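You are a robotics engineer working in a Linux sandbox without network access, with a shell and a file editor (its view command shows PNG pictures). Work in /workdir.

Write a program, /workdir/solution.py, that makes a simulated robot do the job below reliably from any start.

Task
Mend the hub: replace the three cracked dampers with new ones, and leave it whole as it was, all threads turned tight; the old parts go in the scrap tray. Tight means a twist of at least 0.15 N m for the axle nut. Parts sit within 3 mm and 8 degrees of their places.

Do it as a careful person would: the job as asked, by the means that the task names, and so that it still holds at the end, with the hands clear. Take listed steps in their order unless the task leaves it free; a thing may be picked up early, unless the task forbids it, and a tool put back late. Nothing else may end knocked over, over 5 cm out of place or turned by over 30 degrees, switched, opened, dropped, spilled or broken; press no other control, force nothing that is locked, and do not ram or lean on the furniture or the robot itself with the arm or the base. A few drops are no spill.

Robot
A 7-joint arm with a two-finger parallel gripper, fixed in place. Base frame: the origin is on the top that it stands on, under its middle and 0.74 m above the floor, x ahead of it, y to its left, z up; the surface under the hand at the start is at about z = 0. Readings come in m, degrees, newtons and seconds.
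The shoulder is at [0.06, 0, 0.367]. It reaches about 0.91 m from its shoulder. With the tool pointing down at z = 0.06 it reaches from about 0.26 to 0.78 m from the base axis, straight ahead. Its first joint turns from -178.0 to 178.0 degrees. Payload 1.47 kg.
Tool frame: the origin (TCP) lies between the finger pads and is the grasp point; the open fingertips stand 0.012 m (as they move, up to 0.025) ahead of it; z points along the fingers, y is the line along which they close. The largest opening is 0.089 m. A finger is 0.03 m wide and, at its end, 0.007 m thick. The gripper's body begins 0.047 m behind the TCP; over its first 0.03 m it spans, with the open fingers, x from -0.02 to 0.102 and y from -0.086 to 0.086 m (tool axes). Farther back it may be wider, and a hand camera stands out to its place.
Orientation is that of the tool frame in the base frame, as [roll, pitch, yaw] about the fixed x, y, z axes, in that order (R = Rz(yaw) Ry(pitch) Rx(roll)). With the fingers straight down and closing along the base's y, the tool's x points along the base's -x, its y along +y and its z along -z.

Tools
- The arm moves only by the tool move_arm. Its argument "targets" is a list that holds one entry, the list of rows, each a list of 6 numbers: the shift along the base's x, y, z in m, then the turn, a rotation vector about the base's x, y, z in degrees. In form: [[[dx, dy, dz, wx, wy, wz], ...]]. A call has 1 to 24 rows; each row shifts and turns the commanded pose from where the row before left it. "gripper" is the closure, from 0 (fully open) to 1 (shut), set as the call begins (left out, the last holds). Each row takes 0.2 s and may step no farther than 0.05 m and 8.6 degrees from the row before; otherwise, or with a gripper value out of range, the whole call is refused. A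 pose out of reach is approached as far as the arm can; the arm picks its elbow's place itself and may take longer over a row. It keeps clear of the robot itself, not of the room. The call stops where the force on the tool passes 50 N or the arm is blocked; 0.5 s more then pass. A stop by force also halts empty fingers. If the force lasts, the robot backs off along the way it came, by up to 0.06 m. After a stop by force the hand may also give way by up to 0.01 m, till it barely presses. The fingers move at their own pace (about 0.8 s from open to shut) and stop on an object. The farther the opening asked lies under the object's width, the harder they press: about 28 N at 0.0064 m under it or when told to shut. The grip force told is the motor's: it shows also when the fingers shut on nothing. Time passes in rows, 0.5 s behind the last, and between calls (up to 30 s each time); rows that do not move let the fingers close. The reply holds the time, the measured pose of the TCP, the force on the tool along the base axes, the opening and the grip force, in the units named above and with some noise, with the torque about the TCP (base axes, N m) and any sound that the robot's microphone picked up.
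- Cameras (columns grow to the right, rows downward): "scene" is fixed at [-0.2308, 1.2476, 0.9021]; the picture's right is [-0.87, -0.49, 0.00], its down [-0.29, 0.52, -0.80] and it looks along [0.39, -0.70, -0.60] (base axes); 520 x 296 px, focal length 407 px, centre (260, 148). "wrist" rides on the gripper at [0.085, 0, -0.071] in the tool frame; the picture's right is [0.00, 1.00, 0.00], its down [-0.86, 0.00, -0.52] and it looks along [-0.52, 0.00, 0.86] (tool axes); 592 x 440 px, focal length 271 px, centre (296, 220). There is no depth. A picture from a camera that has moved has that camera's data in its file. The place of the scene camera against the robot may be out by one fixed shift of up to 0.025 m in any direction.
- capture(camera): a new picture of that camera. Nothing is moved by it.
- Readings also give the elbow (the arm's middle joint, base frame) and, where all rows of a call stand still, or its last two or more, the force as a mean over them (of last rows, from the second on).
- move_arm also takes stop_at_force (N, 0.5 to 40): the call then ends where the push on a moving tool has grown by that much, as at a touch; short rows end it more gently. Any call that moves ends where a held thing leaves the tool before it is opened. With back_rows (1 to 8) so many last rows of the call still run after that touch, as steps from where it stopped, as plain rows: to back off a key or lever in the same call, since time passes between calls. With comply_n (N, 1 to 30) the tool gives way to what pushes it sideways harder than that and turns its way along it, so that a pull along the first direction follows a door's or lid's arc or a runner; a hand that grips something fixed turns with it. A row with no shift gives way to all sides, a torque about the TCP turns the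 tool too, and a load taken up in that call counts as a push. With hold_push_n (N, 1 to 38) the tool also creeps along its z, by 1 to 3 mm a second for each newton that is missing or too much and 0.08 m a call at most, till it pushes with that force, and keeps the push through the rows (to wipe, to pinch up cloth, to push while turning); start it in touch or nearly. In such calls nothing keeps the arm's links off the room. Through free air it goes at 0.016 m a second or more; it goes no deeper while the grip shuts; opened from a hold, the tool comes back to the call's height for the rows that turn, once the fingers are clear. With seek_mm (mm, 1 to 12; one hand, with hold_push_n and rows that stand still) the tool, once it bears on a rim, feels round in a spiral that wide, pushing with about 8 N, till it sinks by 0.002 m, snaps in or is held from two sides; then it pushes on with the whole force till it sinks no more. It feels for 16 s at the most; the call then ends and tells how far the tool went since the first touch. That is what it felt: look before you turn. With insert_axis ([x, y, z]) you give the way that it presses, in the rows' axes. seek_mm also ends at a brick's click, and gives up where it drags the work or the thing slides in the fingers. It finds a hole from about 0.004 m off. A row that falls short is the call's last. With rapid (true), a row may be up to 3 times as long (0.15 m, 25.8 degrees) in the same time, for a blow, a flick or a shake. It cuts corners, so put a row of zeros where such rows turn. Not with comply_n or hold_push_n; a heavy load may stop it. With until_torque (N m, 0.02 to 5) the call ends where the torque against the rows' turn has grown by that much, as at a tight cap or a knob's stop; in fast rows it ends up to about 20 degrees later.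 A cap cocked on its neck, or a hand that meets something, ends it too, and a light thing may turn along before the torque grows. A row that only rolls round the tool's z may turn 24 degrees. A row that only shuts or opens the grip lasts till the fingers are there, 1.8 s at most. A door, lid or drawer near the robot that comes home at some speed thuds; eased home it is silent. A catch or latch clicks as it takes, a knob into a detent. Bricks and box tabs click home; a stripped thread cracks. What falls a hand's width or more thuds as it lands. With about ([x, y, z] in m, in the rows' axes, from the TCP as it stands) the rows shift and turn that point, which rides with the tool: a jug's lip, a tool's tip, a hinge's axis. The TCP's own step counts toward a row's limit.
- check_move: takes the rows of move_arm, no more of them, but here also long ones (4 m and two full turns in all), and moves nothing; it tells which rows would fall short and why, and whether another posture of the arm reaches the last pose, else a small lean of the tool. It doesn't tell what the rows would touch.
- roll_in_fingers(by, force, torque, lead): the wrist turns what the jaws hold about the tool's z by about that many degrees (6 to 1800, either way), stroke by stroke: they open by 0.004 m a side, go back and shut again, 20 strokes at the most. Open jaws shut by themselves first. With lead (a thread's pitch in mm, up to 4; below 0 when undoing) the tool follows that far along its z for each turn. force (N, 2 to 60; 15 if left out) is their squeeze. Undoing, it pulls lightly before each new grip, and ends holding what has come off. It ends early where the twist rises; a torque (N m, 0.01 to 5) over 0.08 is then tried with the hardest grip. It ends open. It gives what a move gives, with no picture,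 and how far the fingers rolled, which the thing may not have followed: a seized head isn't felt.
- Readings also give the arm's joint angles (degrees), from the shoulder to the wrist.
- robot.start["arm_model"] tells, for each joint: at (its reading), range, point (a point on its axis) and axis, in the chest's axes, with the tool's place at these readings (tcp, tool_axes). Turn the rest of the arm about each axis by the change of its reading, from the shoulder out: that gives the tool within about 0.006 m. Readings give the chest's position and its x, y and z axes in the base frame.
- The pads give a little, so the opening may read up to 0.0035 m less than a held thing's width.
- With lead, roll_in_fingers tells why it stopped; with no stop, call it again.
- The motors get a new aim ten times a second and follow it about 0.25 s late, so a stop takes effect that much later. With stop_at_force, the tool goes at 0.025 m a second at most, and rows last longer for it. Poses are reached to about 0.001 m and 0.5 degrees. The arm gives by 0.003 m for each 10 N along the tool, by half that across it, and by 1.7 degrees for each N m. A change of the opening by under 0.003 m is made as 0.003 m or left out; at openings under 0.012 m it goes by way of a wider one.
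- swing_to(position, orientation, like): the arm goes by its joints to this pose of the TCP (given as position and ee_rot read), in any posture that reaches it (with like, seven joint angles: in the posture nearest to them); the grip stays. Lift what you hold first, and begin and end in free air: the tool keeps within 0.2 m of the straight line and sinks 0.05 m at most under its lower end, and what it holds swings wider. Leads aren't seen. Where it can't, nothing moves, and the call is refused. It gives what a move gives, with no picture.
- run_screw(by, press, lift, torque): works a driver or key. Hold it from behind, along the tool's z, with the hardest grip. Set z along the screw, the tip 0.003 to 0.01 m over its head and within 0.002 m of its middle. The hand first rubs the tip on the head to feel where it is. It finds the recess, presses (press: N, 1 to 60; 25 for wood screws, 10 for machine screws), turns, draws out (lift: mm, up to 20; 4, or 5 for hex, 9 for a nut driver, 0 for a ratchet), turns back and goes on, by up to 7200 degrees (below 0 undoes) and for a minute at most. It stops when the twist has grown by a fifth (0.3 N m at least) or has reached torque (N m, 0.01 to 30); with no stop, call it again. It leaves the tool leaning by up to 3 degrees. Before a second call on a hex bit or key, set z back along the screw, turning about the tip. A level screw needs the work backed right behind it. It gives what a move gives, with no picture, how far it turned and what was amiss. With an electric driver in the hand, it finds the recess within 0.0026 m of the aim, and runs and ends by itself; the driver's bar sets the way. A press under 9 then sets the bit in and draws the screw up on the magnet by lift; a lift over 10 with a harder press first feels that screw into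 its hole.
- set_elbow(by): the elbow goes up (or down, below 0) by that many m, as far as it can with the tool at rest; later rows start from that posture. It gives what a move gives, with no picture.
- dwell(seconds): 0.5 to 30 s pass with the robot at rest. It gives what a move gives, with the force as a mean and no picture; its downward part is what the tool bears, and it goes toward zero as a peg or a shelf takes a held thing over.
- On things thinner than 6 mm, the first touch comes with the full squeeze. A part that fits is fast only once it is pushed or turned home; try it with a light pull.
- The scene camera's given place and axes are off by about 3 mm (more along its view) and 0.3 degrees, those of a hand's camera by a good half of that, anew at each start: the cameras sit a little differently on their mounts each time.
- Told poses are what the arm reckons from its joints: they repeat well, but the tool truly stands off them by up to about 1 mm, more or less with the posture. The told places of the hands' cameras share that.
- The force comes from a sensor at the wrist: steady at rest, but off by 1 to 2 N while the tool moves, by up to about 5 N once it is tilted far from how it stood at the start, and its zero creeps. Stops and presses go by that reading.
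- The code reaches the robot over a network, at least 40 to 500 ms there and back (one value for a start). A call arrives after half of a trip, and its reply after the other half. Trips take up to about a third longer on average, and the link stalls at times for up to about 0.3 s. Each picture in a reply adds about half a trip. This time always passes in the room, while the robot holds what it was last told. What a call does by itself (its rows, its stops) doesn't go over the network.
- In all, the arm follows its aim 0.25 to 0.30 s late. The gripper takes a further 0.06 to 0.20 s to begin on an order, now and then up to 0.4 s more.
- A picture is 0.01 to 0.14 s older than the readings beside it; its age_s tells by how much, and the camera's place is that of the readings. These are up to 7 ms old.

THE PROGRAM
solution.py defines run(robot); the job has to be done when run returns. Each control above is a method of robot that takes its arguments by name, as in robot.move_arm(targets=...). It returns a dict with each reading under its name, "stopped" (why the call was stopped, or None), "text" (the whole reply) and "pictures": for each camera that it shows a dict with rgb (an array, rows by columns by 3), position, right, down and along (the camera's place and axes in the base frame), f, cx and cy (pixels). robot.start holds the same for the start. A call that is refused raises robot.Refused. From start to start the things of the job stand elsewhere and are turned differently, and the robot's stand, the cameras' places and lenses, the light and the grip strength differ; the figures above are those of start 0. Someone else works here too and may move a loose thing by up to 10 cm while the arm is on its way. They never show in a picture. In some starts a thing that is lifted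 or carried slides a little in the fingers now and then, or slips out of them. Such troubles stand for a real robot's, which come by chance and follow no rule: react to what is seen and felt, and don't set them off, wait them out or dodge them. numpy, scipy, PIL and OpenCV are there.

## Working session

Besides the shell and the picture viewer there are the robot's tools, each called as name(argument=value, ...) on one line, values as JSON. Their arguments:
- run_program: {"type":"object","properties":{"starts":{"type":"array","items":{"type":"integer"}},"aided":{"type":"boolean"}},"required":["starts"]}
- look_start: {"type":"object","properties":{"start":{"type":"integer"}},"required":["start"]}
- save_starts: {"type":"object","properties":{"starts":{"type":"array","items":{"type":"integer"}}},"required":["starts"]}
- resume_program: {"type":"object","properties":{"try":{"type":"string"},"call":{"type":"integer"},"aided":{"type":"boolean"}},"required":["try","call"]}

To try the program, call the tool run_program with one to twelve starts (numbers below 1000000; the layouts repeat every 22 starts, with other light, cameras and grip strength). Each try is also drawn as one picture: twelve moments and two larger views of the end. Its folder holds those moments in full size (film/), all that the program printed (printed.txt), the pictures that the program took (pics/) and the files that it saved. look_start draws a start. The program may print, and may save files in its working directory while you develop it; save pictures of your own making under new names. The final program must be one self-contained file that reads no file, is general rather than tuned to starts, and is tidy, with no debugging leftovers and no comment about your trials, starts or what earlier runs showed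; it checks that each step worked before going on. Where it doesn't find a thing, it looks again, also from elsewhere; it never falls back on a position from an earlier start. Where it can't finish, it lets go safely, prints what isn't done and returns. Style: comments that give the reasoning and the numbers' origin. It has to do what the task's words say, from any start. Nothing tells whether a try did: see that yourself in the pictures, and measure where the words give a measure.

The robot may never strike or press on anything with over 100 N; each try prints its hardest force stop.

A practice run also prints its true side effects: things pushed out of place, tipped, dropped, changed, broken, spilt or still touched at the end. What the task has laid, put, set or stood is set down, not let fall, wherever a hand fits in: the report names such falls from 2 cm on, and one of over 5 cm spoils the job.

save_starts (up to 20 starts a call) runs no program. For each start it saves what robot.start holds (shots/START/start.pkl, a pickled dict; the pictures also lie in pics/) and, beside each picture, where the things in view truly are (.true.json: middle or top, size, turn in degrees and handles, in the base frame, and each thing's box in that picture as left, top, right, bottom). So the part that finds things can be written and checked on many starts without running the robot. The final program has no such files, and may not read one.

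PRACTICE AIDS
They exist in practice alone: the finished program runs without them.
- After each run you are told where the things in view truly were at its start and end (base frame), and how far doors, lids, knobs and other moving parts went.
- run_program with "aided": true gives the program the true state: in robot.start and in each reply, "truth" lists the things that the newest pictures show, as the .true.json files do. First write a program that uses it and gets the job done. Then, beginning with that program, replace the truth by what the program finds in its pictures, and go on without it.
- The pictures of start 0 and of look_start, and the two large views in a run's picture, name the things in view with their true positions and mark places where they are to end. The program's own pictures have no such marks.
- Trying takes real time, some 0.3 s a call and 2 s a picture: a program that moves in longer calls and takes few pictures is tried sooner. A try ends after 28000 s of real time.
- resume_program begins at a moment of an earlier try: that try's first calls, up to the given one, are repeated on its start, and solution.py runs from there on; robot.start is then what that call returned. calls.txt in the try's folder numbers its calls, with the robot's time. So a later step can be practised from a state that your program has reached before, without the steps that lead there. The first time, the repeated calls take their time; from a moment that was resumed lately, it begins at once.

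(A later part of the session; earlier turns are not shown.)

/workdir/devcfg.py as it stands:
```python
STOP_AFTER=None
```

```bash
cd /workdir; cat src/70_job.py dev.py
```

```text
# ---------------------------------------------------------------------------------------------
# The job.

LEAD = 0.00125  # the axle's thread rises this much in a turn
# The nut is turned in strokes from one side of the wrist's range to the other, by whole flats.
STROKE = 240
# Parts have about 0.0008 of room in their places: feeling round in steps of 0.0011 cannot miss.
NUDGES = sorted(((x, y) for x in range(-3, 4) for y in range(-1, 2)), key=lambda n: n[0] ** 2 + 1.5 * n[1] ** 2)[:15]
NUDGE = 0.0011


class HubJob(Worker):
    def __init__(self, robot):
        super().__init__(robot)
        self.hub, self.tray, self.board, self.leaflet = (
            self.room.add(Thing(blocks, Pose(), False)) for blocks in (HUB_BLOCKS, TRAY_BLOCKS, BOARD_BLOCKS, LEAFLET_BLOCKS))
        self.nut, self.spacer, self.sprocket, *dampers = (
            self.room.add(Part(kind, Pose())) for kind in [NUT, SPACER, SPROCKET] + 3 * [OLD_DAMPER] + 3 * [NEW_DAMPER])
        self.cracked, self.spares = dampers[:3], dampers[3:]
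        self.overviews = []
        # Where each part belongs, in the hub's frame.
        self.homes = {part: Pose(z * UP) for part, z in
                      ((self.nut, NUT_SEAT), (self.spacer, SPACER_SEAT), (self.sprocket, SPROCKET_SEAT))}
        for k, pair in enumerate(zip(self.cracked, self.spares)):
            self.homes.update(dict.fromkeys(pair, Pose.upright(POCKET_RADIUS * level(120 * k) + POCKET_FLOOR * UP, 120 * k)))

    def steps(self):
        """The spares are found before the hub is opened, so that it is not left open for want of them."""
        def each(verb, action, parts):
            return [(verb.format(part.kind.name), functools.partial(action, part)) for part in parts]

        stack = [self.nut, self.spacer, self.sprocket]
        return ([('find the things', self.survey), ('measure the hub', self.measure_hub)]
                + each('find a {}', self.find_spare, self.spares)
                + each('take the {} off', self.put_aside, stack)
                + [('find the pockets', self.find_pockets)]
                + each('put a {} in the tray', self.scrap, self.cracked)
                + each('fit a {}', self.fit_part, self.spares)
                + each('put the {} back', self.fit_part, stack[:0:-1])
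                + [('screw the axle nut on tight', self.screw_on), ('check the work', self.check_work)])

    def home(self, part):
        return self.hub.pose @ self.homes[part]

    # -- Finding

    def survey(self):
        """Find the hub by its ring of bolts, and round it the tray, the board and the leaflet."""
        start = azimuth(self.arm.pose.p)
        sides = iter((0, 30, -30, 60, -60, 90, -90, 15, -15))
        while not self.hub.known:
            side = next(sides, None)
            if side is None:
                raise Mishap('the hub is not to be found')
            view = self.overview(np.clip(start + side, -120, 120))
            self.overviews.append(view)
            for pose in find_bolt_circle(view, SPROCKET_SEAT)[:1]:
                self.hub.pose, rating, _ = fit(CLOSED_HUB, pose.shifted(-SPROCKET_SEAT * UP), [view], FLAT)
                self.hub.known = rating > 0.4
        hub, shift = self.hub.pose.p, 3 * len(self.overviews) % 11
        self.overviews += [self.overview(azimuth(hub) + side + shift) for side in (-40, -5, 30)]
        self.room.map_bench(self.overviews)
        for thing, finder in ((self.tray, find_tray), (self.board, find_board), (self.leaflet, find_leaflet)):
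            thing.pose, score = finder(self.overviews, hub, 0.45)
            thing.known = score > 1.0
        if not (self.tray.known and self.board.known and self.leaflet.known):
            raise Mishap('the tray, the board or the leaflet is not to be found')
        self.room.out_of_bounds.append(self.leaflet)
        self.lowest = 0.045

    def measure_hub(self):
        """Views from all round and from two heights agree only with the camera's true seat, so they give that too."""
        views, centre = [], self.hub.pose.p
        for height, side in ((0.30, 0), (0.17, -90), (0.17, 0), (0.17, 90)):
            self.travel(Pose(centre + height * UP, pointing_down(azimuth(centre) + side)))
            views.append(self.look())
        pose, rating, mount = fit(CLOSED_HUB, self.hub.pose, views, [0.005, 0.005, 0, 0, 0, 3], (10, 8, 6, 4, 3, 2, 1.5),
                                  mount_slack=[0.002, 0.002, 0.003, 0.2, 0.2, 0.2])
        if rating < 0.5:
            raise Mishap('the hub does not look as it should')
        self.hub.pose, self.mount = pose, mount
        for part in (self.spacer, self.sprocket):
            part.pose, part.known, part.fitted = self.home(part), True, True
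        if not self.is_fitted(self.nut, views):
            raise Mishap('the axle nut is not to be seen')

    def is_fitted(self, part, views):
        """Whether the views show the part in its place (the nut: anywhere on the thread); if so, that is noted."""
        kind, home = part.kind, self.home(part)
        poses = [home]
        if part is self.nut:
            poses = [home @ Pose.upright(z * UP, yaw) for z in (0, 0.004, 0.008) for yaw in range(0, 60, 10)]
        pose, rating = best_fit(kind.fitted_shape, poses, views, 0.001, [0.0005, 0.0005, 0.002, 0, 0, 3])
        high = pose.p[2] - home.p[2]
        if rating > kind.sure and span(pose.p, home.p) < 0.003 and (part is self.nut or high < 0.003):
            part.pose = Pose([*home.p[:2], max(pose.p[2], home.p[2])], pose.R) if part is self.nut else home
            part.known = part.fitted = True
            return True
        return False

    def hub_views(self):
        return [view for view in (self.look_at(self.hub.pose.p + 0.08 * UP, 0.19, side) for side in (-60, 60)) if view]

    def locate_part(self, part):
        """Make sure that a part's place is known. One that was lost over the hub may have dropped into its place."""
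        if part.known or part is self.held:
            return
        if span(part.pose.p, self.hub.pose.p) > 0.08 or not self.is_fitted(part, self.hub_views()):
            self.find(part)

    def find_spare(self, part):
        part.pose = self.board.pose
        self.find(part, self.overviews)

    def right_way_up(self, kind, pose):
        """A spare that stands on edge beside the board has tipped off it: its top is the face turned away."""
        away = level(heading_of(pose.p - self.board.pose.p))
        turned_over = pose @ Pose(2 * kind.middle * UP, np.diag([1, -1, -1]))
        return turned_over if kind.two_sided and pose.R[:, 2] @ (UP + 0.5 * away) < 0 else pose

    def find_pockets(self):
        """The pockets lie under every other bolt of the sprocket: the cracked dampers show which."""
        views = self.hub_views()

        def rating(hub):
            return sum(rate(OLD_DAMPER.fitted_shape, hub @ self.homes[part], views) for part in self.cracked)

        other = self.hub.pose @ Pose.upright((0, 0, 0), 60)
        if rating(other) > rating(self.hub.pose):
            self.hub.pose, self.homes[self.sprocket] = other, Pose.upright(SPROCKET_SEAT * UP, -60)
        for part in self.cracked:
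            part.pose = self.home(part)
        if not any([self.is_fitted(part, views) for part in self.cracked]):
            raise Mishap('the cracked dampers are not to be seen')

    # -- Taking apart

    def take(self, part):
        """Have the part in hand, clear of the hub."""
        if part is self.held:
            return
        on_axle = span(part.pose.p, self.hub.pose.p) < 0.005
        if part is self.nut and part.fitted:
            self.pinch(part, -STROKE / 2)
            self.unscrew()
        else:
            self.pinch(part)
        self.lift(part, AXLE_TOP + 0.01 if on_axle else part.kind.bottom(part.pose) + 0.035)

    def park(self):
        """Set the held part down on the bare bench, where the hand has room for the other parts too."""
        others = [part.middle for part in self.homes if part.known and not part.fitted and part not in self.cracked]
        radius = np.abs(self.held.kind.high[:2]).max()
        self.set_down(self.room.free_places(radius, self.hub.pose.p, [self.hub.pose.p] + others))

    def put_aside(self, part):
        self.locate_part(part)
        if part is self.held or self.hub.gaps(part.middle[None])[0] < 0.04 + part.kind.high[0]:
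            self.take(part)
            self.park()

    def in_tray(self, part):
        x, y, z = self.tray.pose.inverse() @ part.middle
        return part.known and abs(x) < 0.09 and abs(y) < 0.07 and z < TRAY_RIM

    def check_tray(self, view):
        """The tray is loose, and may have been moved with all that is in it."""
        pose, score = find_tray([view], self.tray.pose.p, 0.15)
        pose = Pose.upright(pose.p, self.tray.pose.yaw + wrap(pose.yaw - self.tray.pose.yaw, 180))
        if score > 0.8 and (span(pose.p, self.tray.pose.p) > 0.008 or abs(wrap(pose.yaw - self.tray.pose.yaw)) > 5):
            for part in filter(self.in_tray, self.homes):
                part.pose = pose @ self.tray.pose.inverse() @ part.pose
            self.tray.pose, self.chosen = pose, None
            raise Mishap('the tray has been moved')

    def scrap(self, part):
        self.locate_part(part)
        if self.in_tray(part):
            return
        self.take(part)
        others = [other.middle for other in self.homes if self.in_tray(other)]
        # Three fit in a row along the tray; the ends first.
        spots = [(abs(y) + abs(0.052 - abs(x)) / 2, self.tray.pose @ [x, y, TRAY_FLOOR])
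                 for x in np.linspace(-0.052, 0.052, 7) for y in (-0.03, -0.015, 0, 0.015, 0.03)]
        self.set_down([spot for spot in spots if all(span(spot[1], other) > 0.05 for other in others)], self.check_tray)
        if not self.in_tray(part):
            raise Mishap('a cracked damper is not in the tray')

    # -- Putting together

    def can_seat(self):
        """Whether the held part sits about as in a seating grasp, so that the fingers will clear the hub."""
        tool, wanted = self.grip.inverse(), seating_grasps(self.held.kind)[0]
        facing = len(self.held.kind.headings) > 1 or abs(tool.yaw) < 15
        return (facing and angle_between(tool.R[:, 2], -UP) < 12 and span(tool.p, wanted.p) < 0.01
                and -0.004 < tool.p[2] - wanted.p[2] < 0.008)

    def take_for_seating(self, part):
        """A part that lies badly or far off is first set down nearer and more upright; twice is enough for any."""
        for _ in range(4):
            self.take(part)
            if self.can_seat():
                return
            self.park()
        raise Mishap(f'the {part.kind.name} will not come upright')

    def seat(self, goal, entry, depth):
        """Lower the held part till its bottom is at `depth` or under; at the height `entry` it goes in or meets a rim."""
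        def tool(height, nudge=Pose()):
            pose = Pose([*goal.p[:2], height], goal.R) @ self.grip.inverse()
            return Pose(pose.p + pose.R @ nudge.p, pose.R)

        part = self.held
        self.travel(tool(entry + 0.015))
        self.look()
        if not self.can_seat():
            raise Mishap(f'the {part.kind.name} has slid in the fingers')
        for x, y in NUDGES:
            nudge = Pose([x * NUDGE, y * NUDGE, 0])
            self.arm.toward(tool(entry + 0.005, nudge), 0.004, stop_at_force=TOUCH + 4)
            self.arm.toward(tool(goal.p[2] - 0.006, nudge), 0.002, stop_at_force=TOUCH)
            if self.held_bottom() < depth:
                return
        raise Mishap(f'the {part.kind.name} does not go in')

    def round_goal(self, part, side):
        """The place of a part that fits at any yaw, turned so that the camera comes to this side."""
        centre = self.home(part).p
        return Pose.upright(centre, azimuth(centre) + side - self.grip.inverse().yaw)

    def fit_part(self, part):
        self.locate_part(part)
        if part.fitted:
            return
        self.take_for_seating(part)
        goal = self.round_goal(part, 0) if part is self.spacer else self.home(part)
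        self.seat(goal, HUB_TOP if part in self.spares else AXLE_TOP, goal.p[2] + 0.003)
        self.let_go()
        if not self.is_fitted(part, [self.look()]):
            raise Mishap(f'the {part.kind.name} does not sit as it should')

    # -- The nut

    def turn_nut(self, degrees, pace, **options):
        """Turn the nut (anticlockwise from above), following its thread. Tells whether the turn was stopped."""
        grip = self.arm.pose.inverse() @ self.nut.pose
        stopped = self.arm.step(LEAD * degrees / 360 * UP, degrees * UP, turn_pace=pace, rapid=True, **options)
        self.nut.pose = self.arm.pose @ grip
        return stopped

    def regrip_nut(self, side):
        """Open, turn by whole flats till the camera is at this side, and shut again."""
        back = 60 * round((side - wrap(self.arm.pose.yaw - azimuth(self.arm.pose.p))) / 60)
        self.arm.open(NUT.width + PLAY)
        self.arm.step(rotation=back * UP, turn_pace=24)
        if abs(self.arm.shut() - NUT.width) > 0.004:
            self.nut.known = False
            raise Mishap('the jaws missed the axle nut')

    def nut_holds(self):
        """Pull by 0.003: the arm gives that much for 10 N, and a free nut weighs next to nothing."""
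        before = self.arm.load()
        self.arm.step(0.003 * UP)
        holds = before - self.arm.load() > 3
        self.arm.step(-0.003 * UP)
        return holds

    def unscrew(self):
        """Ends with the nut free in the jaws. The thread holds it for about 0.008 of the axle."""
        for stroke in range(14):
            if stroke:
                self.regrip_nut(-STROKE / 2)
                self.turn_nut(STROKE, 24)
            else:
                self.turn_nut(24, 4)
                self.turn_nut(STROKE - 24, 24)
            if self.nut.pose.p[2] > NUT_SEAT + 0.005 and not self.nut_holds():
                return
        self.nut.known = False
        raise Mishap('the axle nut does not come off')

    def screw_on(self):
        nut, centre = self.nut, self.hub.pose.p
        self.locate_part(nut)
        if not nut.fitted:
            self.take_for_seating(nut)
            self.seat(self.round_goal(nut, STROKE / 2), AXLE_TOP, AXLE_TOP - 0.004)
            self.let_go()
            nut.pose, nut.known, nut.fitted = Pose.upright([*centre[:2], nut.pose.p[2]], nut.pose.yaw), True, True
        self.pinch(nut, STROKE / 2)
        self.arm.step(-0.001 * UP)
        for stroke in range(16):
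            if stroke:
                self.regrip_nut(STROKE / 2)
            flats = self.arm.opening
            stopped = self.turn_nut(-STROKE, 12, until_torque=0.2)
            if (stopped or self.arm.opening > flats + 0.001) and self.tighten(flats):
                break
        else:
            nut.known = False
            raise Mishap('the axle nut does not tighten')
        self.arm.open(NUT.width + PLAY)
        self.arm.glide(backed_off(self.arm.aim, HOVER), 0.015)

    def tighten(self, flats):
        """Turn on in small steps till the nut's corners pry the jaws apart, which takes about 0.3 N m."""
        twists = []
        for _ in range(8):
            self.turn_nut(-2.5, 2.5)
            twists.append(self.arm.reply['moment'][2])
            if self.arm.opening > flats + 0.0007:
                break
        # One reading is good to 0.07 N m.
        for _ in range(4):
            self.arm.load()
            twists.append(self.arm.reply['moment'][2])
        return np.mean(twists[-5:]) > 0.2

    def check_work(self):
        views = self.hub_views()
        if not all(self.is_fitted(part, views) for part in (self.sprocket, self.nut)) or self.nut.pose.p[2] > NUT_SEAT + 0.002:
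            raise Mishap('the hub is not whole')

    # -- The whole

    def persist(self, step):
        """Try a step till it works, six times at the most. Gives what went wrong last, or None."""
        trouble = None
        for _ in range(6):
            try:
                if trouble:
                    self.recover()
                step()
                return None
            except (Mishap, self.arm.robot.Refused) as mishap:
                trouble = mishap
        return trouble

    def stand_back(self):
        """Set down what is still held, and lift the hand clear."""
        if self.held:
            self.park()
        self.arm.toward(self.lifted(self.arm.aim, 0.25, hand_spheres(FULL_OPENING), self.arm.joints)[0])


def run(robot):
    job = HubJob(robot)
    steps = job.steps()
    for i, (_, step) in enumerate(steps):
        trouble = job.persist(step)
        if trouble:
            print(f'Stopped, as {trouble}. Not done:', '; '.join(name for name, _ in steps[i:]))
            job.persist(job.recover)
            break
    else:
        print('The hub is mended.')
    job.persist(job.stand_back)


# ===================================== development harness =====================================
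import pickle, os, sys, traceback
RESUME = None      # path of a state file
STOP_AFTER = None  # index of the last step
exec(open('/workdir/devcfg.py').read()) if os.path.exists('/workdir/devcfg.py') else None
LOG = open('log.txt', 'w', buffering=1)
D = dict(n=0, t=0, depth=0, truth=[], pics=0, job=None, notes=[])
def log(*a): print('%6.1f %4d' % (D['t'], D['n']), '  ' * D['depth'], *a, file=LOG)
def fp(p): return '(%.1f %.1f %.1f | y%.1f t%.1f)' % (*(p.p * 1000), p.yaw, p.tilt)
def fg(p): return '(%.2f %.2f %.2f | %s)' % (*(p.p * 1000), rotation_vector(p.R @ np.diag([1., -1, -1]) @ turn(UP, -round(heading_of((p.R @ np.diag([1., -1, -1]))[:, 0]) / 15) * 15)).round(1))
NAMES = {'spacer': 'spacer collar', 'sprocket': 'rear sprocket'}
def truth_of(kind, pose):
    mid = pose @ kind.middle
    c = [t for t in D['truth'] if t['name'] == NAMES.get(kind.name, kind.name) and 'centre' in t]
    if not c: return ''
    t = min(c, key=lambda t: np.linalg.norm(t['centre'] - mid))
    return 'TRUTH d=%s yaw %s tilt %s' % (((mid - t['centre']) * 1000).round(1), t['yaw'], t['tilt'])
class Spy:
    def __init__(s, robot): s._r = robot; s.start = robot.start; s.Refused = robot.Refused
    def __getattr__(s, name):
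        f = getattr(s._r, name)
        def call(**kw):
            D['n'] += 1
            try: r = f(**kw)
            except s._r.Refused as e:
                log('REFUSED', name, e); raise
            if 'truth' in r: D['truth'] = r['truth']
            if name == 'capture':
                job = D['job']; D['pics'] += 1
                pic = dict(r['pictures']['wrist']); pic.pop('rgb')
                pickle.dump(dict(pic=pic, truth=r.get('truth'), opening=job.arm.opening, n=D['n'], mount=job.mount and (job.mount.p, job.mount.R),
                                 held=job.held and job.held.kind.name, grip=job.held and (job.grip.p, job.grip.R)), open('v%04d.pkl' % D['n'], 'wb'))
                log('capture')
            else:
                D['t'] = r['t']
                extra = [l for l in r['text'].split('\n') if not l.startswith(('t:', 'position', 'ee_rot', 'force', 'mean force', 'moment', 'grip_w', 'finger_f', 'joint angles', 'elbow', 'chest', 'joints allow'))]
                arg = {k: round(v, 2) for k, v in kw.items() if k not in ('targets', 'position', 'orientation', 'like')}
                if 'targets' in kw:
                    rows = np.array(kw['targets'][0]); arg['d'] = '%dx %s %s' % (len(rows), (rows.sum(0)[:3] * 1000).round(1), rows.sum(0)[3:].round(1))
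                if 'like' in kw: arg['dq'] = int(np.abs(np.array(kw['like']) - r['joint angles']).max()); arg['q'] = np.round(r['joint angles']).astype(int).tolist()
                D['line'] = ('.', name, ' '.join('%s=%s' % x for x in arg.items()), '->', (np.array(r['position']) * 1000).round(1), 'F', r.get('mean force', r['force']), 'Mz', r['moment'][2], 'w', r['grip_width'], 'ff', r['finger_force'], ' '.join(extra).replace('the force on the tool changed by as much', 'TOUCH')[:150])
            return r
        return call
_note = Arm.note
def note(self, reply, aim):
    try: _note(self, reply, aim)
    finally:
        line = D.pop('line', None)
        if line: log(*line[:5], 'e', ((self.pose.p - self.aim.p) * 1000).round(1), *line[5:])
Arm.note = note
def traced(cls, name, after=None):
    f = getattr(cls, name)
    def g(self, *a, **k):
        log(name, *[x.kind.name for x in a if isinstance(x, Part)], *[np.round(x, 3) for x in a if isinstance(x, (np.ndarray, float, int))])
        D['depth'] += 1
        try:
            r = f(self, *a, **k)
            if after: log('=', after(self, r, *a))
            return r
        except Mishap as e:
            if not getattr(e, 'logged', 0):
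                log('MISHAP', e); e.logged = 1; D['notes'].append('%.0fs #%d %s: %s' % (D['t'], D['n'], name, e))
            raise
        finally: D['depth'] -= 1
    setattr(cls, name, g)
_best_fit, _fit = best_fit, fit
def best_fit(shape, poses, views, *a, **k):
    r = _best_fit(shape, poses, views, *a, **k); log('  best_fit', fp(r[0]), 'rating %.2f' % r[1]); return r
def _wrap_finder(f):
    def g(*a):
        r = f(*a); log(f.__name__, fp(r[0]), 'score %.2f' % r[1]); return r
    return g
find_tray, find_board, find_leaflet = map(_wrap_finder, (find_tray, find_board, find_leaflet))
_part = lambda s, r, part, *a: '%s %s %s' % (r if r is not None else '', fp(part.pose), truth_of(part.kind, part.pose))
for _n in ('confirm', 'examine'): traced(Worker, _n, _part)
traced(HubJob, 'is_fitted', _part)
traced(Worker, 'measure_grip', lambda s, r, v: '%s rate %.2f %s' % (fg(s.grip), rate(s.held.kind.shape, v.tool @ s.grip, [v]), truth_of(s.held.kind, v.tool @ s.grip)))
traced(Worker, 'choose_grasp', lambda s, r, *a: '%s w %.3f' % (fp(r[0]), r[1]))
traced(HubJob, 'measure_hub', lambda s, r: '%s mount %s %s' % (fp(s.hub.pose), (s.mount.p * 1000).round(1), rotation_vector(s.mount.R).round(2)))
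traced(HubJob, 'seat', lambda s, r, goal, *a: 'above goal %.1f' % ((s.held_bottom() - goal.p[2]) * 1000))
traced(Worker, 'held_bottom', lambda s, r: '%.1f' % (r * 1000))
for _n in ('travel', 'find', 'pinch', 'lift', 'set_down', 'let_go', 'recover'): traced(Worker, _n)
for _n in ('survey', 'find_pockets', 'put_aside', 'scrap', 'fit_part', 'screw_on', 'check_work', 'unscrew', 'take_for_seating'): traced(HubJob, _n)
for _n in ('nut_holds', 'tighten', 'can_seat'): traced(HubJob, _n, lambda s, r, *a: r)
def _things(job): return [(t.pose.p, t.pose.R, t.known, getattr(t, 'fitted', None)) for t in job.room.things]
def save_state(job, i):
    st = dict(i=i, n=D['n'], things=_things(job), mount=job.mount and (job.mount.p, job.mount.R), lowest=job.lowest, bare=np.packbits(job.room.bare),
              to_cloth=job.room.to_cloth.astype('f2'), to_edge=job.room.to_edge.astype('f2'), start={k: v for k, v in D['start'].items() if k != 'pictures'},
              aim=(job.arm.aim.p, job.arm.aim.R), homes=[(h.p, h.R) for h in job.homes.values()], reply={k: v for k, v in job.arm.reply.items() if k != 'pictures'})
    import gzip; pickle.dump(st, gzip.open('state%02d.pk' % i, 'wb'))
def load_state(job, st):
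    for t, (p, R, known, fitted) in zip(job.room.things, st['things']):
        t.pose, t.known = Pose(p, R), known
        if fitted is not None: t.fitted = fitted
    job.mount = st['mount'] and Pose(*st['mount']); job.lowest = st['lowest']; room = job.room
    room.bare = np.unpackbits(st['bare'])[:room.bare.size].reshape(room.bare.shape) > 0
    room.to_cloth, room.to_edge = st['to_cloth'].astype(float), st['to_edge'].astype(float); room.out_of_bounds.append(job.leaflet)
    for k, h in zip(list(job.homes), st['homes']): job.homes[k] = Pose(*h)
    job.arm.note(st['reply'], Pose(*st['aim']))
def run(robot):
    spy = Spy(robot); first = 0
    if RESUME:
        import gzip; st = pickle.load(gzip.open(RESUME)); spy.start = st['start']; D['n'] = st['n']; first = st['i']
    D['start'] = spy.start
    job = D['job'] = HubJob(spy)
    if RESUME: load_state(job, st)
    steps = job.steps()
    try:
        for i, (name, step) in enumerate(steps):
            if i < first: continue
            if STOP_AFTER is not None and i > STOP_AFTER: break
            save_state(job, i); log('#### STEP', i, name)
            trouble = job.persist(step)
            if trouble:
                print('STOPPED at step', i, name, ':', trouble); job.persist(job.recover); break
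        else: print('MENDED')
        save_state(job, 99)
        job.persist(job.stand_back)
    except Exception:
        log(traceback.format_exc()); print(traceback.format_exc()[-900:])
    print('; '.join(D['notes'])[:900])
```

```bash
cd /workdir; awk '/STEP 12/{f=1} f' runs/016_start2/log.txt | cut -c1-210 | head -130
```

```text
 324.3  190  #### STEP 12 fit a new damper
 324.3  190  fit_part new damper
 324.3  190    take_for_seating new damper
 324.3  190      pinch new damper
 324.3  190        choose_grasp new damper 0
 324.3  190          = (7.5 -0.0 38.0 | y-0.0 t180.0) w 0.053
 324.3  190        travel
 326.4  191          . move_arm d=2x [ 0.   0.  68.6] [-0.  0. -0.] -> [363.2  30.9 170.4] e [-0.8  0.1  0.4] F [-0.2, 0.1, 0.2] Mz -0.01 w 0.0676 ff 0.1 
 329.1  192          . swing_to dq=0 q=[21, 42, -1, 83, 1, 55, 86] -> [654.8 222.6 170.1] e [ 0.5 -0.3  0.1] F [0.1, 0.0, -0.4] Mz -0.01 w 0.0676 ff 0.0 
 330.4  193          . move_arm d=3x [  0.   0. -63.] [0. 0. 0.] -> [654.8 222.8 107.8] e [ 0.5 -0.1  0.8] F [-0.3, 0.0, 0.1] Mz -0.01 w 0.0676 ff 0.2 
 331.3  194        . move_arm gripper=0.22 d=1x [0. 0. 0.] [0. 0. 0.] -> [654.4 222.6 107.6] e [ 0.1 -0.3  0.6] F [-0.17, -0.01, 0.02] Mz -0.01 w 0.0676 ff 0.1 
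 331.3  194        confirm new damper
 331.3  195          capture
 331.3  195            best_fit (651.6 230.4 9.0 | y-66.2 t0.0) rating 0.48
 331.3  195          =  (651.6 230.4 9.0 | y-66.2 t0.0) TRUTH d=[ 0.6  1.3 -0. ] yaw -66.0 tilt 0
 334.0  196        . move_arm stop_at_force=4.0 d=6x [  0.3   0.6 -25. ] [-0. -0. -0.] -> [654.6 223.4  82.2] e [-0.  -0.1  0.2] F [-0.2, 0.0, 0.1] Mz -0.02 w 0.0676 ff 0.1 
 336.5  197        . move_arm stop_at_force=4.0 d=9x [  0.  -0. -35.] [0. 0. 0.] -> [655.6 223.3  47.1] e [ 1.  -0.2  0.1] F [-0.1, 0.0, 0.1] Mz -0.01 w 0.0676 ff 0.0 
 338.0  198        . move_arm gripper=1.0 d=1x [0. 0. 0.] [0. 0. 0.] -> [655.4 223.1  46.9] e [ 0.8 -0.4 -0.1] F [-0.1, 0.08, 0.05] Mz -0.01 w 0.0 ff 22.9 
 338.0  198        MISHAP the jaws missed the new damper
 338.0  198  recover
 339.6  199    . move_arm gripper=0.82 d=1x [0. 0. 0.] [0. 0. 0.] -> [655.5 223.1  46.9] e [ 0.9 -0.4 -0.1] F [-0.09, 0.08, 0.05] Mz -0.01 w 0.016 ff 0.0 
 340.7  200    . move_arm d=2x [ 0.  0. 30.] [0. 0. 0.] -> [654.3 223.6  76.7] e [-0.3  0.1 -0.3] F [-0.2, 0.0, -0.2] Mz -0.01 w 0.016 ff 0.1 
 340.7  200  fit_part new damper
 340.7  200    find new damper
 340.7  200      travel
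 341.8  201        . move_arm d=1x [ 0.  0. 18.] [0. 0. 0.] -> [655.  223.1  95.1] e [ 0.4 -0.4  0.1] F [-0.3, 0.2, 0.4] Mz -0.02 w 0.016 ff 0.1 
 344.3  202        . swing_to dq=0 q=[21, 42, 0, 70, 0, 67, 0] -> [674.1 238.7 241. ] e [ 0.2 -0.3  0.5] F [0.0, -0.2, -0.1] Mz -0.02 w 0.016 ff 0.1 
 344.3  203      capture
 344.3  203      examine new damper [0.625 0.287 0.02 ]
 344.3  203        travel
 347.0  204          . swing_to dq=0 q=[29, 42, -1, 88, 1, 50, 61] -> [608.4 296.9 138.4] e [-0.2 -0.2  0.2] F [0.0, 0.1, -0.1] Mz -0.01 w 0.016 ff 0.1 
 347.0  205        capture
 347.0  205        travel
 350.8  206          . swing_to dq=1 q=[24, 42, 1, 88, -2, 50, -60] -> [623.6 267.7 138.7] e [ 0.1 -0.1  0.5] F [-0.1, 0.2, 0.1] Mz -0.01 w 0.016 ff 0.0 
 350.8  207        capture
 350.8  207          best_fit (625.0 286.7 9.0 | y-73.4 t1.9) rating 0.72
 350.8  207        = True (624.7 287.1 9.0 | y-73.2 t0.0) TRUTH d=[-0.3  1.1  0. ] yaw -74.0 tilt 0
 350.8  207    take_for_seating new damper
 350.8  207      pinch new damper
 350.8  207        choose_grasp new damper 0
 350.8  207          = (7.5 -0.0 38.0 | y0.0 t180.0) w 0.053
 350.8  207        travel
 356.7  208          . swing_to dq=1 q=[27, 47, -1, 85, 2, 48, 98] -> [626.9 279.8 107.7] e [ 0.1 -0.2  0.7] F [-0.2, 0.0, -0.1] Mz -0.02 w 0.016 ff 0.1 
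 358.2  209        . move_arm gripper=0.22 d=1x [0. 0. 0.] [0. 0. 0.] -> [626.9 279.9 107.6] e [ 0.1 -0.1  0.6] F [-0.22, 0.04, -0.01] Mz -0.01 w 0.0692 ff 0.0 
 358.2  209        confirm new damper
 358.2  210          capture
 358.2  210            best_fit (625.4 287.5 9.0 | y-73.0 t0.0) rating 0.48
 358.2  210          =  (625.4 287.5 9.0 | y-73.0 t0.0) TRUTH d=[ 0.4  1.4 -0. ] yaw -74.0 tilt 0
 360.9  211        . move_arm stop_at_force=4.0 d=6x [  0.7   0.3 -25. ] [-0.  -0.   0.1] -> [627.5 280.3  82.1] e [-0.1  0.   0.1] F [-0.2, -0.1, 0.1] Mz -0.02 w 0.0692 ff 0.1 
 363.4  212        . move_arm stop_at_force=4.0 d=9x [  0.   0. -35.] [0. 0. 0.] -> [627.9 280.4  46.7] e [ 0.3  0.1 -0.3] F [0.0, 0.0, 0.1] Mz -0.01 w 0.0692 ff 0.1 
 365.2  213        . move_arm gripper=1.0 d=1x [0. 0. 0.] [0. 0. 0.] -> [627.7 280.9  47.2] e [0.1 0.6 0.2] F [-0.35, -0.03, 0.44] Mz 0.0 w 0.0521 ff 28.0 
 365.2  213      lift new damper 0.044
 366.5  214        . move_arm d=3x [ 0.  0. 35.] [0. 0. 0.] -> [626.8 280.8  81.3] e [-0.8  0.5 -0.7] F [-0.3, 0.0, -0.4] Mz -0.02 w 0.0521 ff 27.5 
 366.5  215        capture
 366.5  215        measure_grip
 366.5  215            best_fit (624.7 291.7 40.5 | y-73.9 t4.3) rating 0.55
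 366.5  215          = (-11.13 -0.62 41.12 | [ 0.2 -4.4  1. ]) rate 0.55 TRUTH d=[-0.   3.8 -3.6] yaw -74.0 tilt 1
 366.5  215      can_seat
 366.5  215        = True
 366.5  215    seat 0.06 0.049
 366.5  215      travel
 368.5  216        . move_arm d=1x [ 0.  0. 28.] [0. 0. 0.] -> [628.  280.3 110.7] e [0.4 0.  0.7] F [0.0, 0.0, -0.2] Mz -0.01 w 0.0521 ff 27.7 
 372.5  217        . swing_to dq=1 q=[19, 15, 3, 124, 5, 39, -60] -> [518.1 193.7 187.5] e [0.1 0.3 0.6] F [-0.3, -0.1, -0.3] Mz -0.02 w 0.0521 ff 27.4 
 373.8  218        . move_arm d=3x [  0.   0. -70.] [ 0. -0.  0.] -> [518.5 193.5 117.4] e [0.5 0.1 0.5] F [0.1, -0.2, -0.4] Mz -0.01 w 0.0521 ff 27.7 
 373.8  219      capture
 373.8  219      measure_grip
 373.8  219          best_fit (515.9 185.6 74.9 | y77.5 t0.2) rating 0.61
 373.8  219        = (-11.01 -0.54 41.15 | [ 0.1 -4.3  1. ]) rate 0.59 TRUTH d=[-0.1 -2.2 -3.7] yaw 77.0 tilt 5
 373.8  219      can_seat
 373.8  219        = True
 376.0  220      . move_arm stop_at_force=8.0 d=3x [ -0.  -0. -10.] [-0.1  0.1 -0. ] -> [517.9 193.2 107. ] e [-0.  -0.2  0.1] F [-0.2, 0.0, -0.4] Mz -0.02 w 0.0521 ff 28.2 
 378.0  221      . move_arm stop_at_force=4.0 d=13x [  0.   0. -25.] [ 0. -0. -0.] -> [518.2 193.2  97.6] e [ 0.3 -0.2  0. ] F [0.0, -0.1, 0.1] Mz -0.02 w 0.0521 ff 27.5 stopped in row 7: TOUCH as was asked; th
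 378.0  221      held_bottom
 378.0  221        = 55.7
 379.3  222      . move_arm stop_at_force=8.0 d=3x [-0.2 -1.1  9.2] [ 0. -0. -0.] -> [517.2 192.1 106.4] e [-0.5 -0.2 -0.4] F [-0.3, 0.1, -0.3] Mz -0.03 w 0.0521 ff 27.8 
 381.3  223      . move_arm stop_at_force=4.0 d=13x [  0.   0. -25.] [ 0. -0. -0.] -> [517.5 191.8  96.8] e [-0.2 -0.5  0. ] F [-0.1, -0.5, 0.0] Mz -0.01 w 0.0521 ff 27.5 stopped in row 7: TOUCH as was asked; t
 381.3  223      held_bottom
 381.3  223        = 54.9
 382.6  224      . move_arm stop_at_force=8.0 d=3x [ 0.4  2.2 10.1] [ 0. -0. -0.] -> [518.2 194.3 107.3] e [ 0.  -0.2  0.4] F [-0.3, 0.0, -0.5] Mz -0.03 w 0.0521 ff 27.4 
 384.8  225      . move_arm stop_at_force=4.0 d=13x [  0.   0. -25.] [ 0. -0. -0.] -> [517.9 194.4  98. ] e [-0.3 -0.1  0. ] F [-0.1, -0.3, 0.5] Mz -0.02 w 0.0521 ff 27.5 stopped in row 7: TOUCH as was asked; t
 384.8  225      held_bottom
 384.8  225        = 56.1
 386.1  226      . move_arm stop_at_force=8.0 d=3x [-1.3 -0.9  8.9] [ 0. -0. -0.] -> [516.8 192.8 106.3] e [-0.1 -0.8 -0.6] F [-0.3, 0.2, -0.6] Mz -0.03 w 0.0521 ff 27.7 
 388.0  227      . move_arm stop_at_force=4.0 d=13x [  0.   0. -25.] [ 0. -0. -0.] -> [516.7 193.3  97.7] e [-0.2 -0.3  0. ] F [-0.2, 0.0, 0.2] Mz -0.02 w 0.0521 ff 27.4 stopped in row 6: TOUCH as was asked; th
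 388.0  227      held_bottom
 388.0  227        = 55.8
 389.3  228      . move_arm stop_at_force=8.0 d=3x [ 2.2 -0.4  9.2] [ 0. -0. -0.] -> [519.1 193.7 107.3] e [0.1 0.5 0.4] F [-0.3, -0.1, -0.4] Mz -0.02 w 0.0521 ff 27.8 
 391.4  229      . move_arm stop_at_force=4.0 d=13x [  0.   0. -25.] [ 0. -0. -0.] -> [519.1 193.   97.7] e [ 0.1 -0.2  0. ] F [-0.6, -0.1, 0.6] Mz -0.02 w 0.0521 ff 27.5 stopped in row 7: TOUCH as was asked; t
 391.4  229      held_bottom
 391.4  229        = 55.8
 392.6  230      . move_arm stop_at_force=8.0 d=3x [-2.4 -0.6  9.1] [ 0. -0. -0.] -> [516.2 192.7 106.3] e [-0.4  0.2 -0.5] F [-0.1, 0.0, -0.4] Mz -0.02 w 0.0521 ff 28.1 
 394.8  231      . move_arm stop_at_force=4.0 d=13x [  0.   0. -25.] [ 0. -0. -0.] -> [516.9 191.9  96.7] e [ 0.3 -0.6  0. ] F [-0.3, -0.5, 0.0] Mz 0.0 w 0.0521 ff 27.4 stopped in row 8: TOUCH as was asked; the
 394.8  231      held_bottom
 394.8  231        = 54.8
 396.1  232      . move_arm stop_at_force=8.0 d=3x [ 2.2 -0.4 10.1] [ 0. -0. -0.] -> [518.8 192.1 107.6] e [0.  0.  0.8] F [-0.3, -0.1, -0.4] Mz -0.02 w 0.0521 ff 27.5 
 398.2  233      . move_arm stop_at_force=4.0 d=13x [  0.   0. -25.] [ 0. -0. -0.] -> [519.  192.3  97.7] e [0.2 0.2 0. ] F [-0.7, -0.1, 0.8] Mz -0.02 w 0.0521 ff 27.7 stopped in row 7: TOUCH as was asked; the 
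 398.2  233      held_bottom
 398.2  233        = 55.8
 399.5  234      . move_arm stop_at_force=8.0 d=3x [-1.7  2.6  9.2] [ 0. -0. -0.] -> [516.5 194.8 106.5] e [-0.6  0.1 -0.4] F [0.1, -0.1, -0.3] Mz -0.01 w 0.0521 ff 27.3 
 401.5  235      . move_arm stop_at_force=4.0 d=13x [  0.   0. -25.] [ 0. -0. -0.] -> [516.9 194.9  97.7] e [-0.2  0.2  0. ] F [-0.2, -0.1, 0.5] Mz -0.01 w 0.0521 ff 27.7 stopped in row 7: TOUCH as was asked; t
 401.5  235      held_bottom
 401.5  235        = 55.8
 402.8  236      . move_arm stop_at_force=8.0 d=3x [ 2.2 -0.4  9.2] [ 0. -0. -0.] -> [519.4 195.  106.9] e [ 0.2  0.8 -0. ] F [-0.2, 0.0, -0.4] Mz -0.02 w 0.0521 ff 28.0 
 404.8  237      . move_arm stop_at_force=4.0 d=13x [  0.   0. -25.] [ 0. -0. -0.] -> [518.8 194.5  97.8] e [-0.4  0.3  0. ] F [-0.3, 0.0, 0.3] Mz -0.02 w 0.0521 ff 27.7 stopped in row 7: TOUCH as was asked; th
 404.8  237      held_bottom
 404.8  237        = 55.9
 406.1  238      . move_arm stop_at_force=8.0 d=3x [-1.7 -3.   8.9] [ 0. -0. -0.] -> [517.  192.  106.2] e [-0.5  0.8 -0.5] F [-0.2, 0.0, -0.6] Mz -0.02 w 0.0521 ff 27.1 
 408.3  239      . move_arm stop_at_force=4.0 d=13x [  0.   0. -25.] [ 0. -0. -0.] -> [517.3 191.5  96.5] e [-0.2  0.3  0. ] F [0.0, -0.6, -0.1] Mz -0.01 w 0.0521 ff 27.7 stopped in row 8: TOUCH as was asked; t
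 408.3  239      held_bottom
 408.3  239        = 54.6
 409.6  240      . move_arm stop_at_force=8.0 d=3x [ 0.9  4.3 10.5] [ 0. -0. -0.] -> [518.2 195.8 107.3] e [-0.2  0.3  0.3] F [-0.1, 0.0, -0.5] Mz -0.02 w 0.0521 ff 27.4 
 411.7  241      . move_arm stop_at_force=4.0 d=13x [  0.   0. -25.] [ 0. -0. -0.] -> [518.1 195.8  97.9] e [-0.3  0.3  0. ] F [-0.3, -0.1, 0.3] Mz -0.01 w 0.0521 ff 27.4 stopped in row 7: TOUCH as was asked; t
 411.7  241      held_bottom
 411.7  241        = 56.0
 412.9  242      . move_arm stop_at_force=8.0 d=3x [-1.9 -4.1  8.8] [ 0. -0. -0.] -> [515.6 191.1 106.3] e [-0.8 -0.3 -0.4] F [-0.1, -0.1, -0.3] Mz -0.02 w 0.0521 ff 27.4 
 415.3  243      . move_arm stop_at_force=4.0 d=13x [  0.   0. -25.] [ 0. -0. -0.] -> [516.2 190.8  95.5] e [-0.2 -0.6  0. ] F [0.2, -0.8, 0.2] Mz -0.01 w 0.0521 ff 27.7 stopped in row 9: TOUCH as was asked; th
 415.3  243      held_bottom
 415.3  243        = 53.6
 416.6  244      . move_arm stop_at_force=8.0 d=3x [ 2.2 -0.4 11.2] [ 0. -0. -0.] -> [518.4 191.3 107.4] e [-0.2  0.3  0.7] F [-0.2, 0.1, -0.4] Mz -0.02 w 0.0521 ff 27.5 
 418.9  245      . move_arm stop_at_force=4.0 d=13x [  0.   0. -25.] [ 0. -0. -0.] -> [518.5 191.3  96.4] e [-0.1  0.3  0. ] F [-0.7, -0.5, 0.3] Mz -0.03 w 0.0521 ff 27.7 stopped in row 8: TOUCH as was asked; t
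 418.9  245      held_bottom
 418.9  245        = 54.5
 420.1  246      . move_arm stop_at_force=8.0 d=3x [-1.3  4.7 10.6] [ 0. -0. -0.] -> [516.5 195.9 107. ] e [-0.8  0.2 -0. ] F [-0.2, -0.1, -0.4] Mz -0.02 w 0.0521 ff 27.8 
 422.2  247      . move_arm stop_at_force=4.0 d=13x [  0.   0. -25.] [ 0. -0. -0.] -> [517.  196.   97.9] e [-0.3  0.3  0. ] F [0.0, 0.0, 0.7] Mz -0.02 w 0.0521 ff 27.9 stopped in row 7: TOUCH as was asked; the
 422.2  247      held_bottom
 422.2  247        = 56.0
 423.5  248      . move_arm stop_at_force=8.0 d=3x [ 2.2 -0.4  9.1] [ 0. -0. -0.] -> [519.1 195.9 107.1] e [-0.4  0.6  0.1] F [-0.3, 0.0, -0.3] Mz -0.02 w 0.0521 ff 27.5 
 425.4  249      . move_arm stop_at_force=4.0 d=13x [  0.   0. -25.] [ 0. -0. -0.] -> [519.3 196.1  97.9] e [-0.2  0.8  0. ] F [-0.3, -0.2, 0.5] Mz -0.02 w 0.0521 ff 27.6 stopped in row 7: TOUCH as was asked; t
 425.4  249      held_bottom
 425.4  249        = 56.0
```

```bash
cd /workdir; cat tmp/lib.py tmp/ed.py tmp/grid.py; ls runs/016_start2 | head -30; ls runs/016_start2/pics | tail -20
```

```text
import os; os.environ['OMP_NUM_THREADS']='1'
import glob,pickle,gzip,sys
for _f in sorted(glob.glob('/workdir/src/*.py')): exec(compile(open(_f).read(),_f,'exec'))
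np.set_printoptions(suppress=True,linewidth=200)
def draw(view,items,scale=3,crop=None):
    im=cv2.resize(view.rgb[:,:,::-1],None,fx=scale,fy=scale,interpolation=cv2.INTER_CUBIC)
    al=[]
    for shape,pose in items:
        idx,o=shape.edges_seen(pose.inverse()@view.camera.p)
        px=(view.project(pose@shape.points[idx])+0.5)*scale-0.5; al.append(px)
        for p,k in zip(px,o): cv2.circle(im,tuple(np.round(np.clip(p,-9999,9999)*16).astype(int).tolist()),14,(0,255,0) if k else (255,0,255),-1,cv2.LINE_AA,4)
    if crop:
        c=np.vstack(al).mean(0).astype(int); h=crop//2
        im=cv2.copyMakeBorder(im,h,h,h,h,0); c=np.clip(c,0,np.array(im.shape[1::-1])-crop); im=im[c[1]:c[1]+crop,c[0]:c[0]+crop]
    return im
def tile(ims,cols,out='/workdir/tmp/a.png'):
    ims=list(ims)
    while len(ims)%cols: ims.append(ims[0]*0)
    cv2.imwrite(out,np.vstack([np.hstack(ims[i:i+cols]) for i in range(0,len(ims),cols)]))
def RUN(r): return glob.glob('/workdir/runs/%s*'%r)[0] if not r.startswith('/') else r
def LV(run,n,blank=True):
    run=RUN(run); d=pickle.load(open('%s/v%04d.pkl'%(run,n),'rb'))
    f=[f for f in glob.glob(run+'/pics/*_wrist.png') if int(os.path.basename(f).split('_')[0])==n][0]
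    d['pic']['rgb']=cv2.imread(f)[:,:,::-1]
    v=View(d['pic'],Pose(*d['mount']) if d['mount'] else Pose()); v.d=d
    if blank: blank_out_hand(v,d['opening'],3 if d['mount'] else 8)
    return v
class Fake:
    class Refused(Exception): pass
    def __init__(s,start): s.start=start
def JOB(run,i):
    st=pickle.load(gzip.open('%s/state%02d.pk'%(RUN(run),i))); job=HubJob(Fake(st['start']))
    for t,(p,R,known,fitted) in zip(job.room.things,st['things']):
        t.pose,t.known=Pose(p,R),known
        if fitted is not None: t.fitted=fitted
    job.mount=st['mount'] and Pose(*st['mount']); job.lowest=st['lowest']; room=job.room
    room.bare=np.unpackbits(st['bare'])[:room.bare.size].reshape(room.bare.shape)>0
    room.to_cloth,room.to_edge=st['to_cloth'].astype(float),st['to_edge'].astype(float); room.out_of_bounds.append(job.leaflet)
    for k,h in zip(list(job.homes),st['homes']): job.homes[k]=Pose(*h)
    job.arm.note(st['reply'],Pose(*st['aim'])); return job
def sub(p,*pairs):
    p='/workdir/'+p
    s=open(p).read()
    for a,b in zip(pairs[::2],pairs[1::2]):
        assert s.count(a)==1,(p,a,s.count(a))
        s=s.replace(a,b)
    open(p,'w').write(s)
import sys, cv2, numpy as np
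out=sys.argv[1]; cols=int(sys.argv[2]); sc=float(sys.argv[3]); crop=None
files=sys.argv[4:]
if files[0].startswith('crop='):
    crop=[int(x) for x in files[0][5:].split(',')]; files=files[1:]
ims=[]
for f in files:
    im=cv2.imread(f)
    if crop: im=im[crop[1]:crop[3],crop[0]:crop[2]]
    im=cv2.resize(im,None,fx=sc,fy=sc,interpolation=cv2.INTER_CUBIC if sc>1 else cv2.INTER_AREA)
    cv2.putText(im,f.split('/')[-1][:-4],(4,14),0,0.5,(255,0,255),1)
    ims.append(im)
h=max(i.shape[0] for i in ims); w=max(i.shape[1] for i in ims)
ims=[cv2.copyMakeBorder(i,0,h-i.shape[0],0,w-i.shape[1],0) for i in ims]
while len(ims)%cols: ims.append(np.zeros_like(ims[0]))
cv2.imwrite(out,np.vstack([np.hstack(ims[i:i+cols]) for i in range(0,len(ims),cols)]))
calls.txt
film
film.png
log.txt
pics
printed.txt
solution.py
state00.pk
state01.pk
state02.pk
state03.pk
state04.pk
state05.pk
state06.pk
state07.pk
state08.pk
state09.pk
state10.pk
state11.pk
state12.pk
state99.pk
v0002.pkl
v0004.pkl
v0006.pkl
v0008.pkl
v0010.pkl
v0012.pkl
v0014.pkl
v0016.pkl
v0018.pkl
244_wrist.json
244_wrist.png
248_wrist.json
248_wrist.png
253_wrist.json
253_wrist.png
257_wrist.json
257_wrist.png
295_wrist.json
295_wrist.png
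332_wrist.json
332_wrist.png
369_wrist.json
369_wrist.png
406_wrist.json
406_wrist.png
443_wrist.json
443_wrist.png
448_wrist.json
448_wrist.png
```

```bash
cd /workdir; head -20 runs/016_start2/calls.txt; sed -n 190,222p runs/016_start2/calls.txt; ls runs/016_start2/pics/*.png | xargs -n1 basename | tr '\n' ' '; ls runs/016_start2/v*.pkl | xargs -n1 basename | tr '\n' ' '
```

```text
1 3.9 s swing_to
2 4.3 s capture
3 5.5 s swing_to
4 6.1 s capture
5 7.9 s swing_to
6 8.4 s capture
7 10.1 s swing_to
8 10.6 s capture
9 14.2 s swing_to
10 14.7 s capture
11 17.4 s swing_to
12 17.9 s capture
13 20.6 s swing_to
14 21.1 s capture
15 23.8 s swing_to
16 24.2 s capture
17 29.1 s swing_to
18 29.6 s capture
19 32.9 s swing_to
20 33.4 s capture
190 326.4 s move_arm
191 329.1 s swing_to
192 330.4 s move_arm
193 331.3 s move_arm
194 331.7 s capture
195 334.0 s move_arm
196 336.5 s move_arm
197 338.0 s move_arm
198 339.6 s move_arm
199 340.7 s move_arm
200 341.8 s move_arm
201 344.3 s swing_to
202 344.8 s capture
203 347.0 s swing_to
204 347.4 s capture
205 350.8 s swing_to
206 351.3 s capture
207 356.7 s swing_to
208 358.2 s move_arm
209 358.7 s capture
210 360.9 s move_arm
211 363.4 s move_arm
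212 365.2 s move_arm
213 366.5 s move_arm
214 366.9 s capture
215 368.5 s move_arm
216 372.5 s swing_to
217 373.8 s move_arm
218 374.2 s capture
219 376.0 s move_arm
220 378.0 s move_arm
221 379.3 s move_arm
222 381.3 s move_arm
000_scene.png 000_wrist.png 002_wrist.png 005_wrist.png 007_wrist.png 009_wrist.png 012_wrist.png 015_wrist.png 017_wrist.png 020_wrist.png 023_wrist.png 025_wrist.png 028_wrist.png 030_wrist.png 033_wrist.png 035_wrist.png 112_wrist.png 116_wrist.png 122_wrist.png 132_wrist.png 136_wrist.png 142_wrist.png 152_wrist.png 157_wrist.png 163_wrist.png 165_wrist.png 167_wrist.png 175_wrist.png 179_wrist.png 185_wrist.png 196_wrist.png 201_wrist.png 206_wrist.png 216_wrist.png 220_wrist.png 226_wrist.png 231_wrist.png 240_wrist.png 242_wrist.png 244_wrist.png 248_wrist.png 253_wrist.png 257_wrist.png 295_wrist.png 332_wrist.png 369_wrist.png 406_wrist.png 443_wrist.png 448_wrist.png v0002.pkl v0004.pkl v0006.pkl v0008.pkl v0010.pkl v0012.pkl v0014.pkl v0016.pkl v0018.pkl v0020.pkl v0022.pkl v0024.pkl v0026.pkl v0028.pkl v0089.pkl v0093.pkl v0098.pkl v0106.pkl v0110.pkl v0115.pkl v0124.pkl v0128.pkl v0133.pkl v0135.pkl v0137.pkl v0144.pkl v0148.pkl v0153.pkl v0163.pkl v0167.pkl v0172.pkl v0181.pkl v0185.pkl v0190.pkl v0195.pkl v0203.pkl v0205.pkl v0207.pkl v0210.pkl v0215.pkl v0219.pkl v0254.pkl v0289.pkl v0324.pkl v0359.pkl v0394.pkl v0399.pkl 
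```

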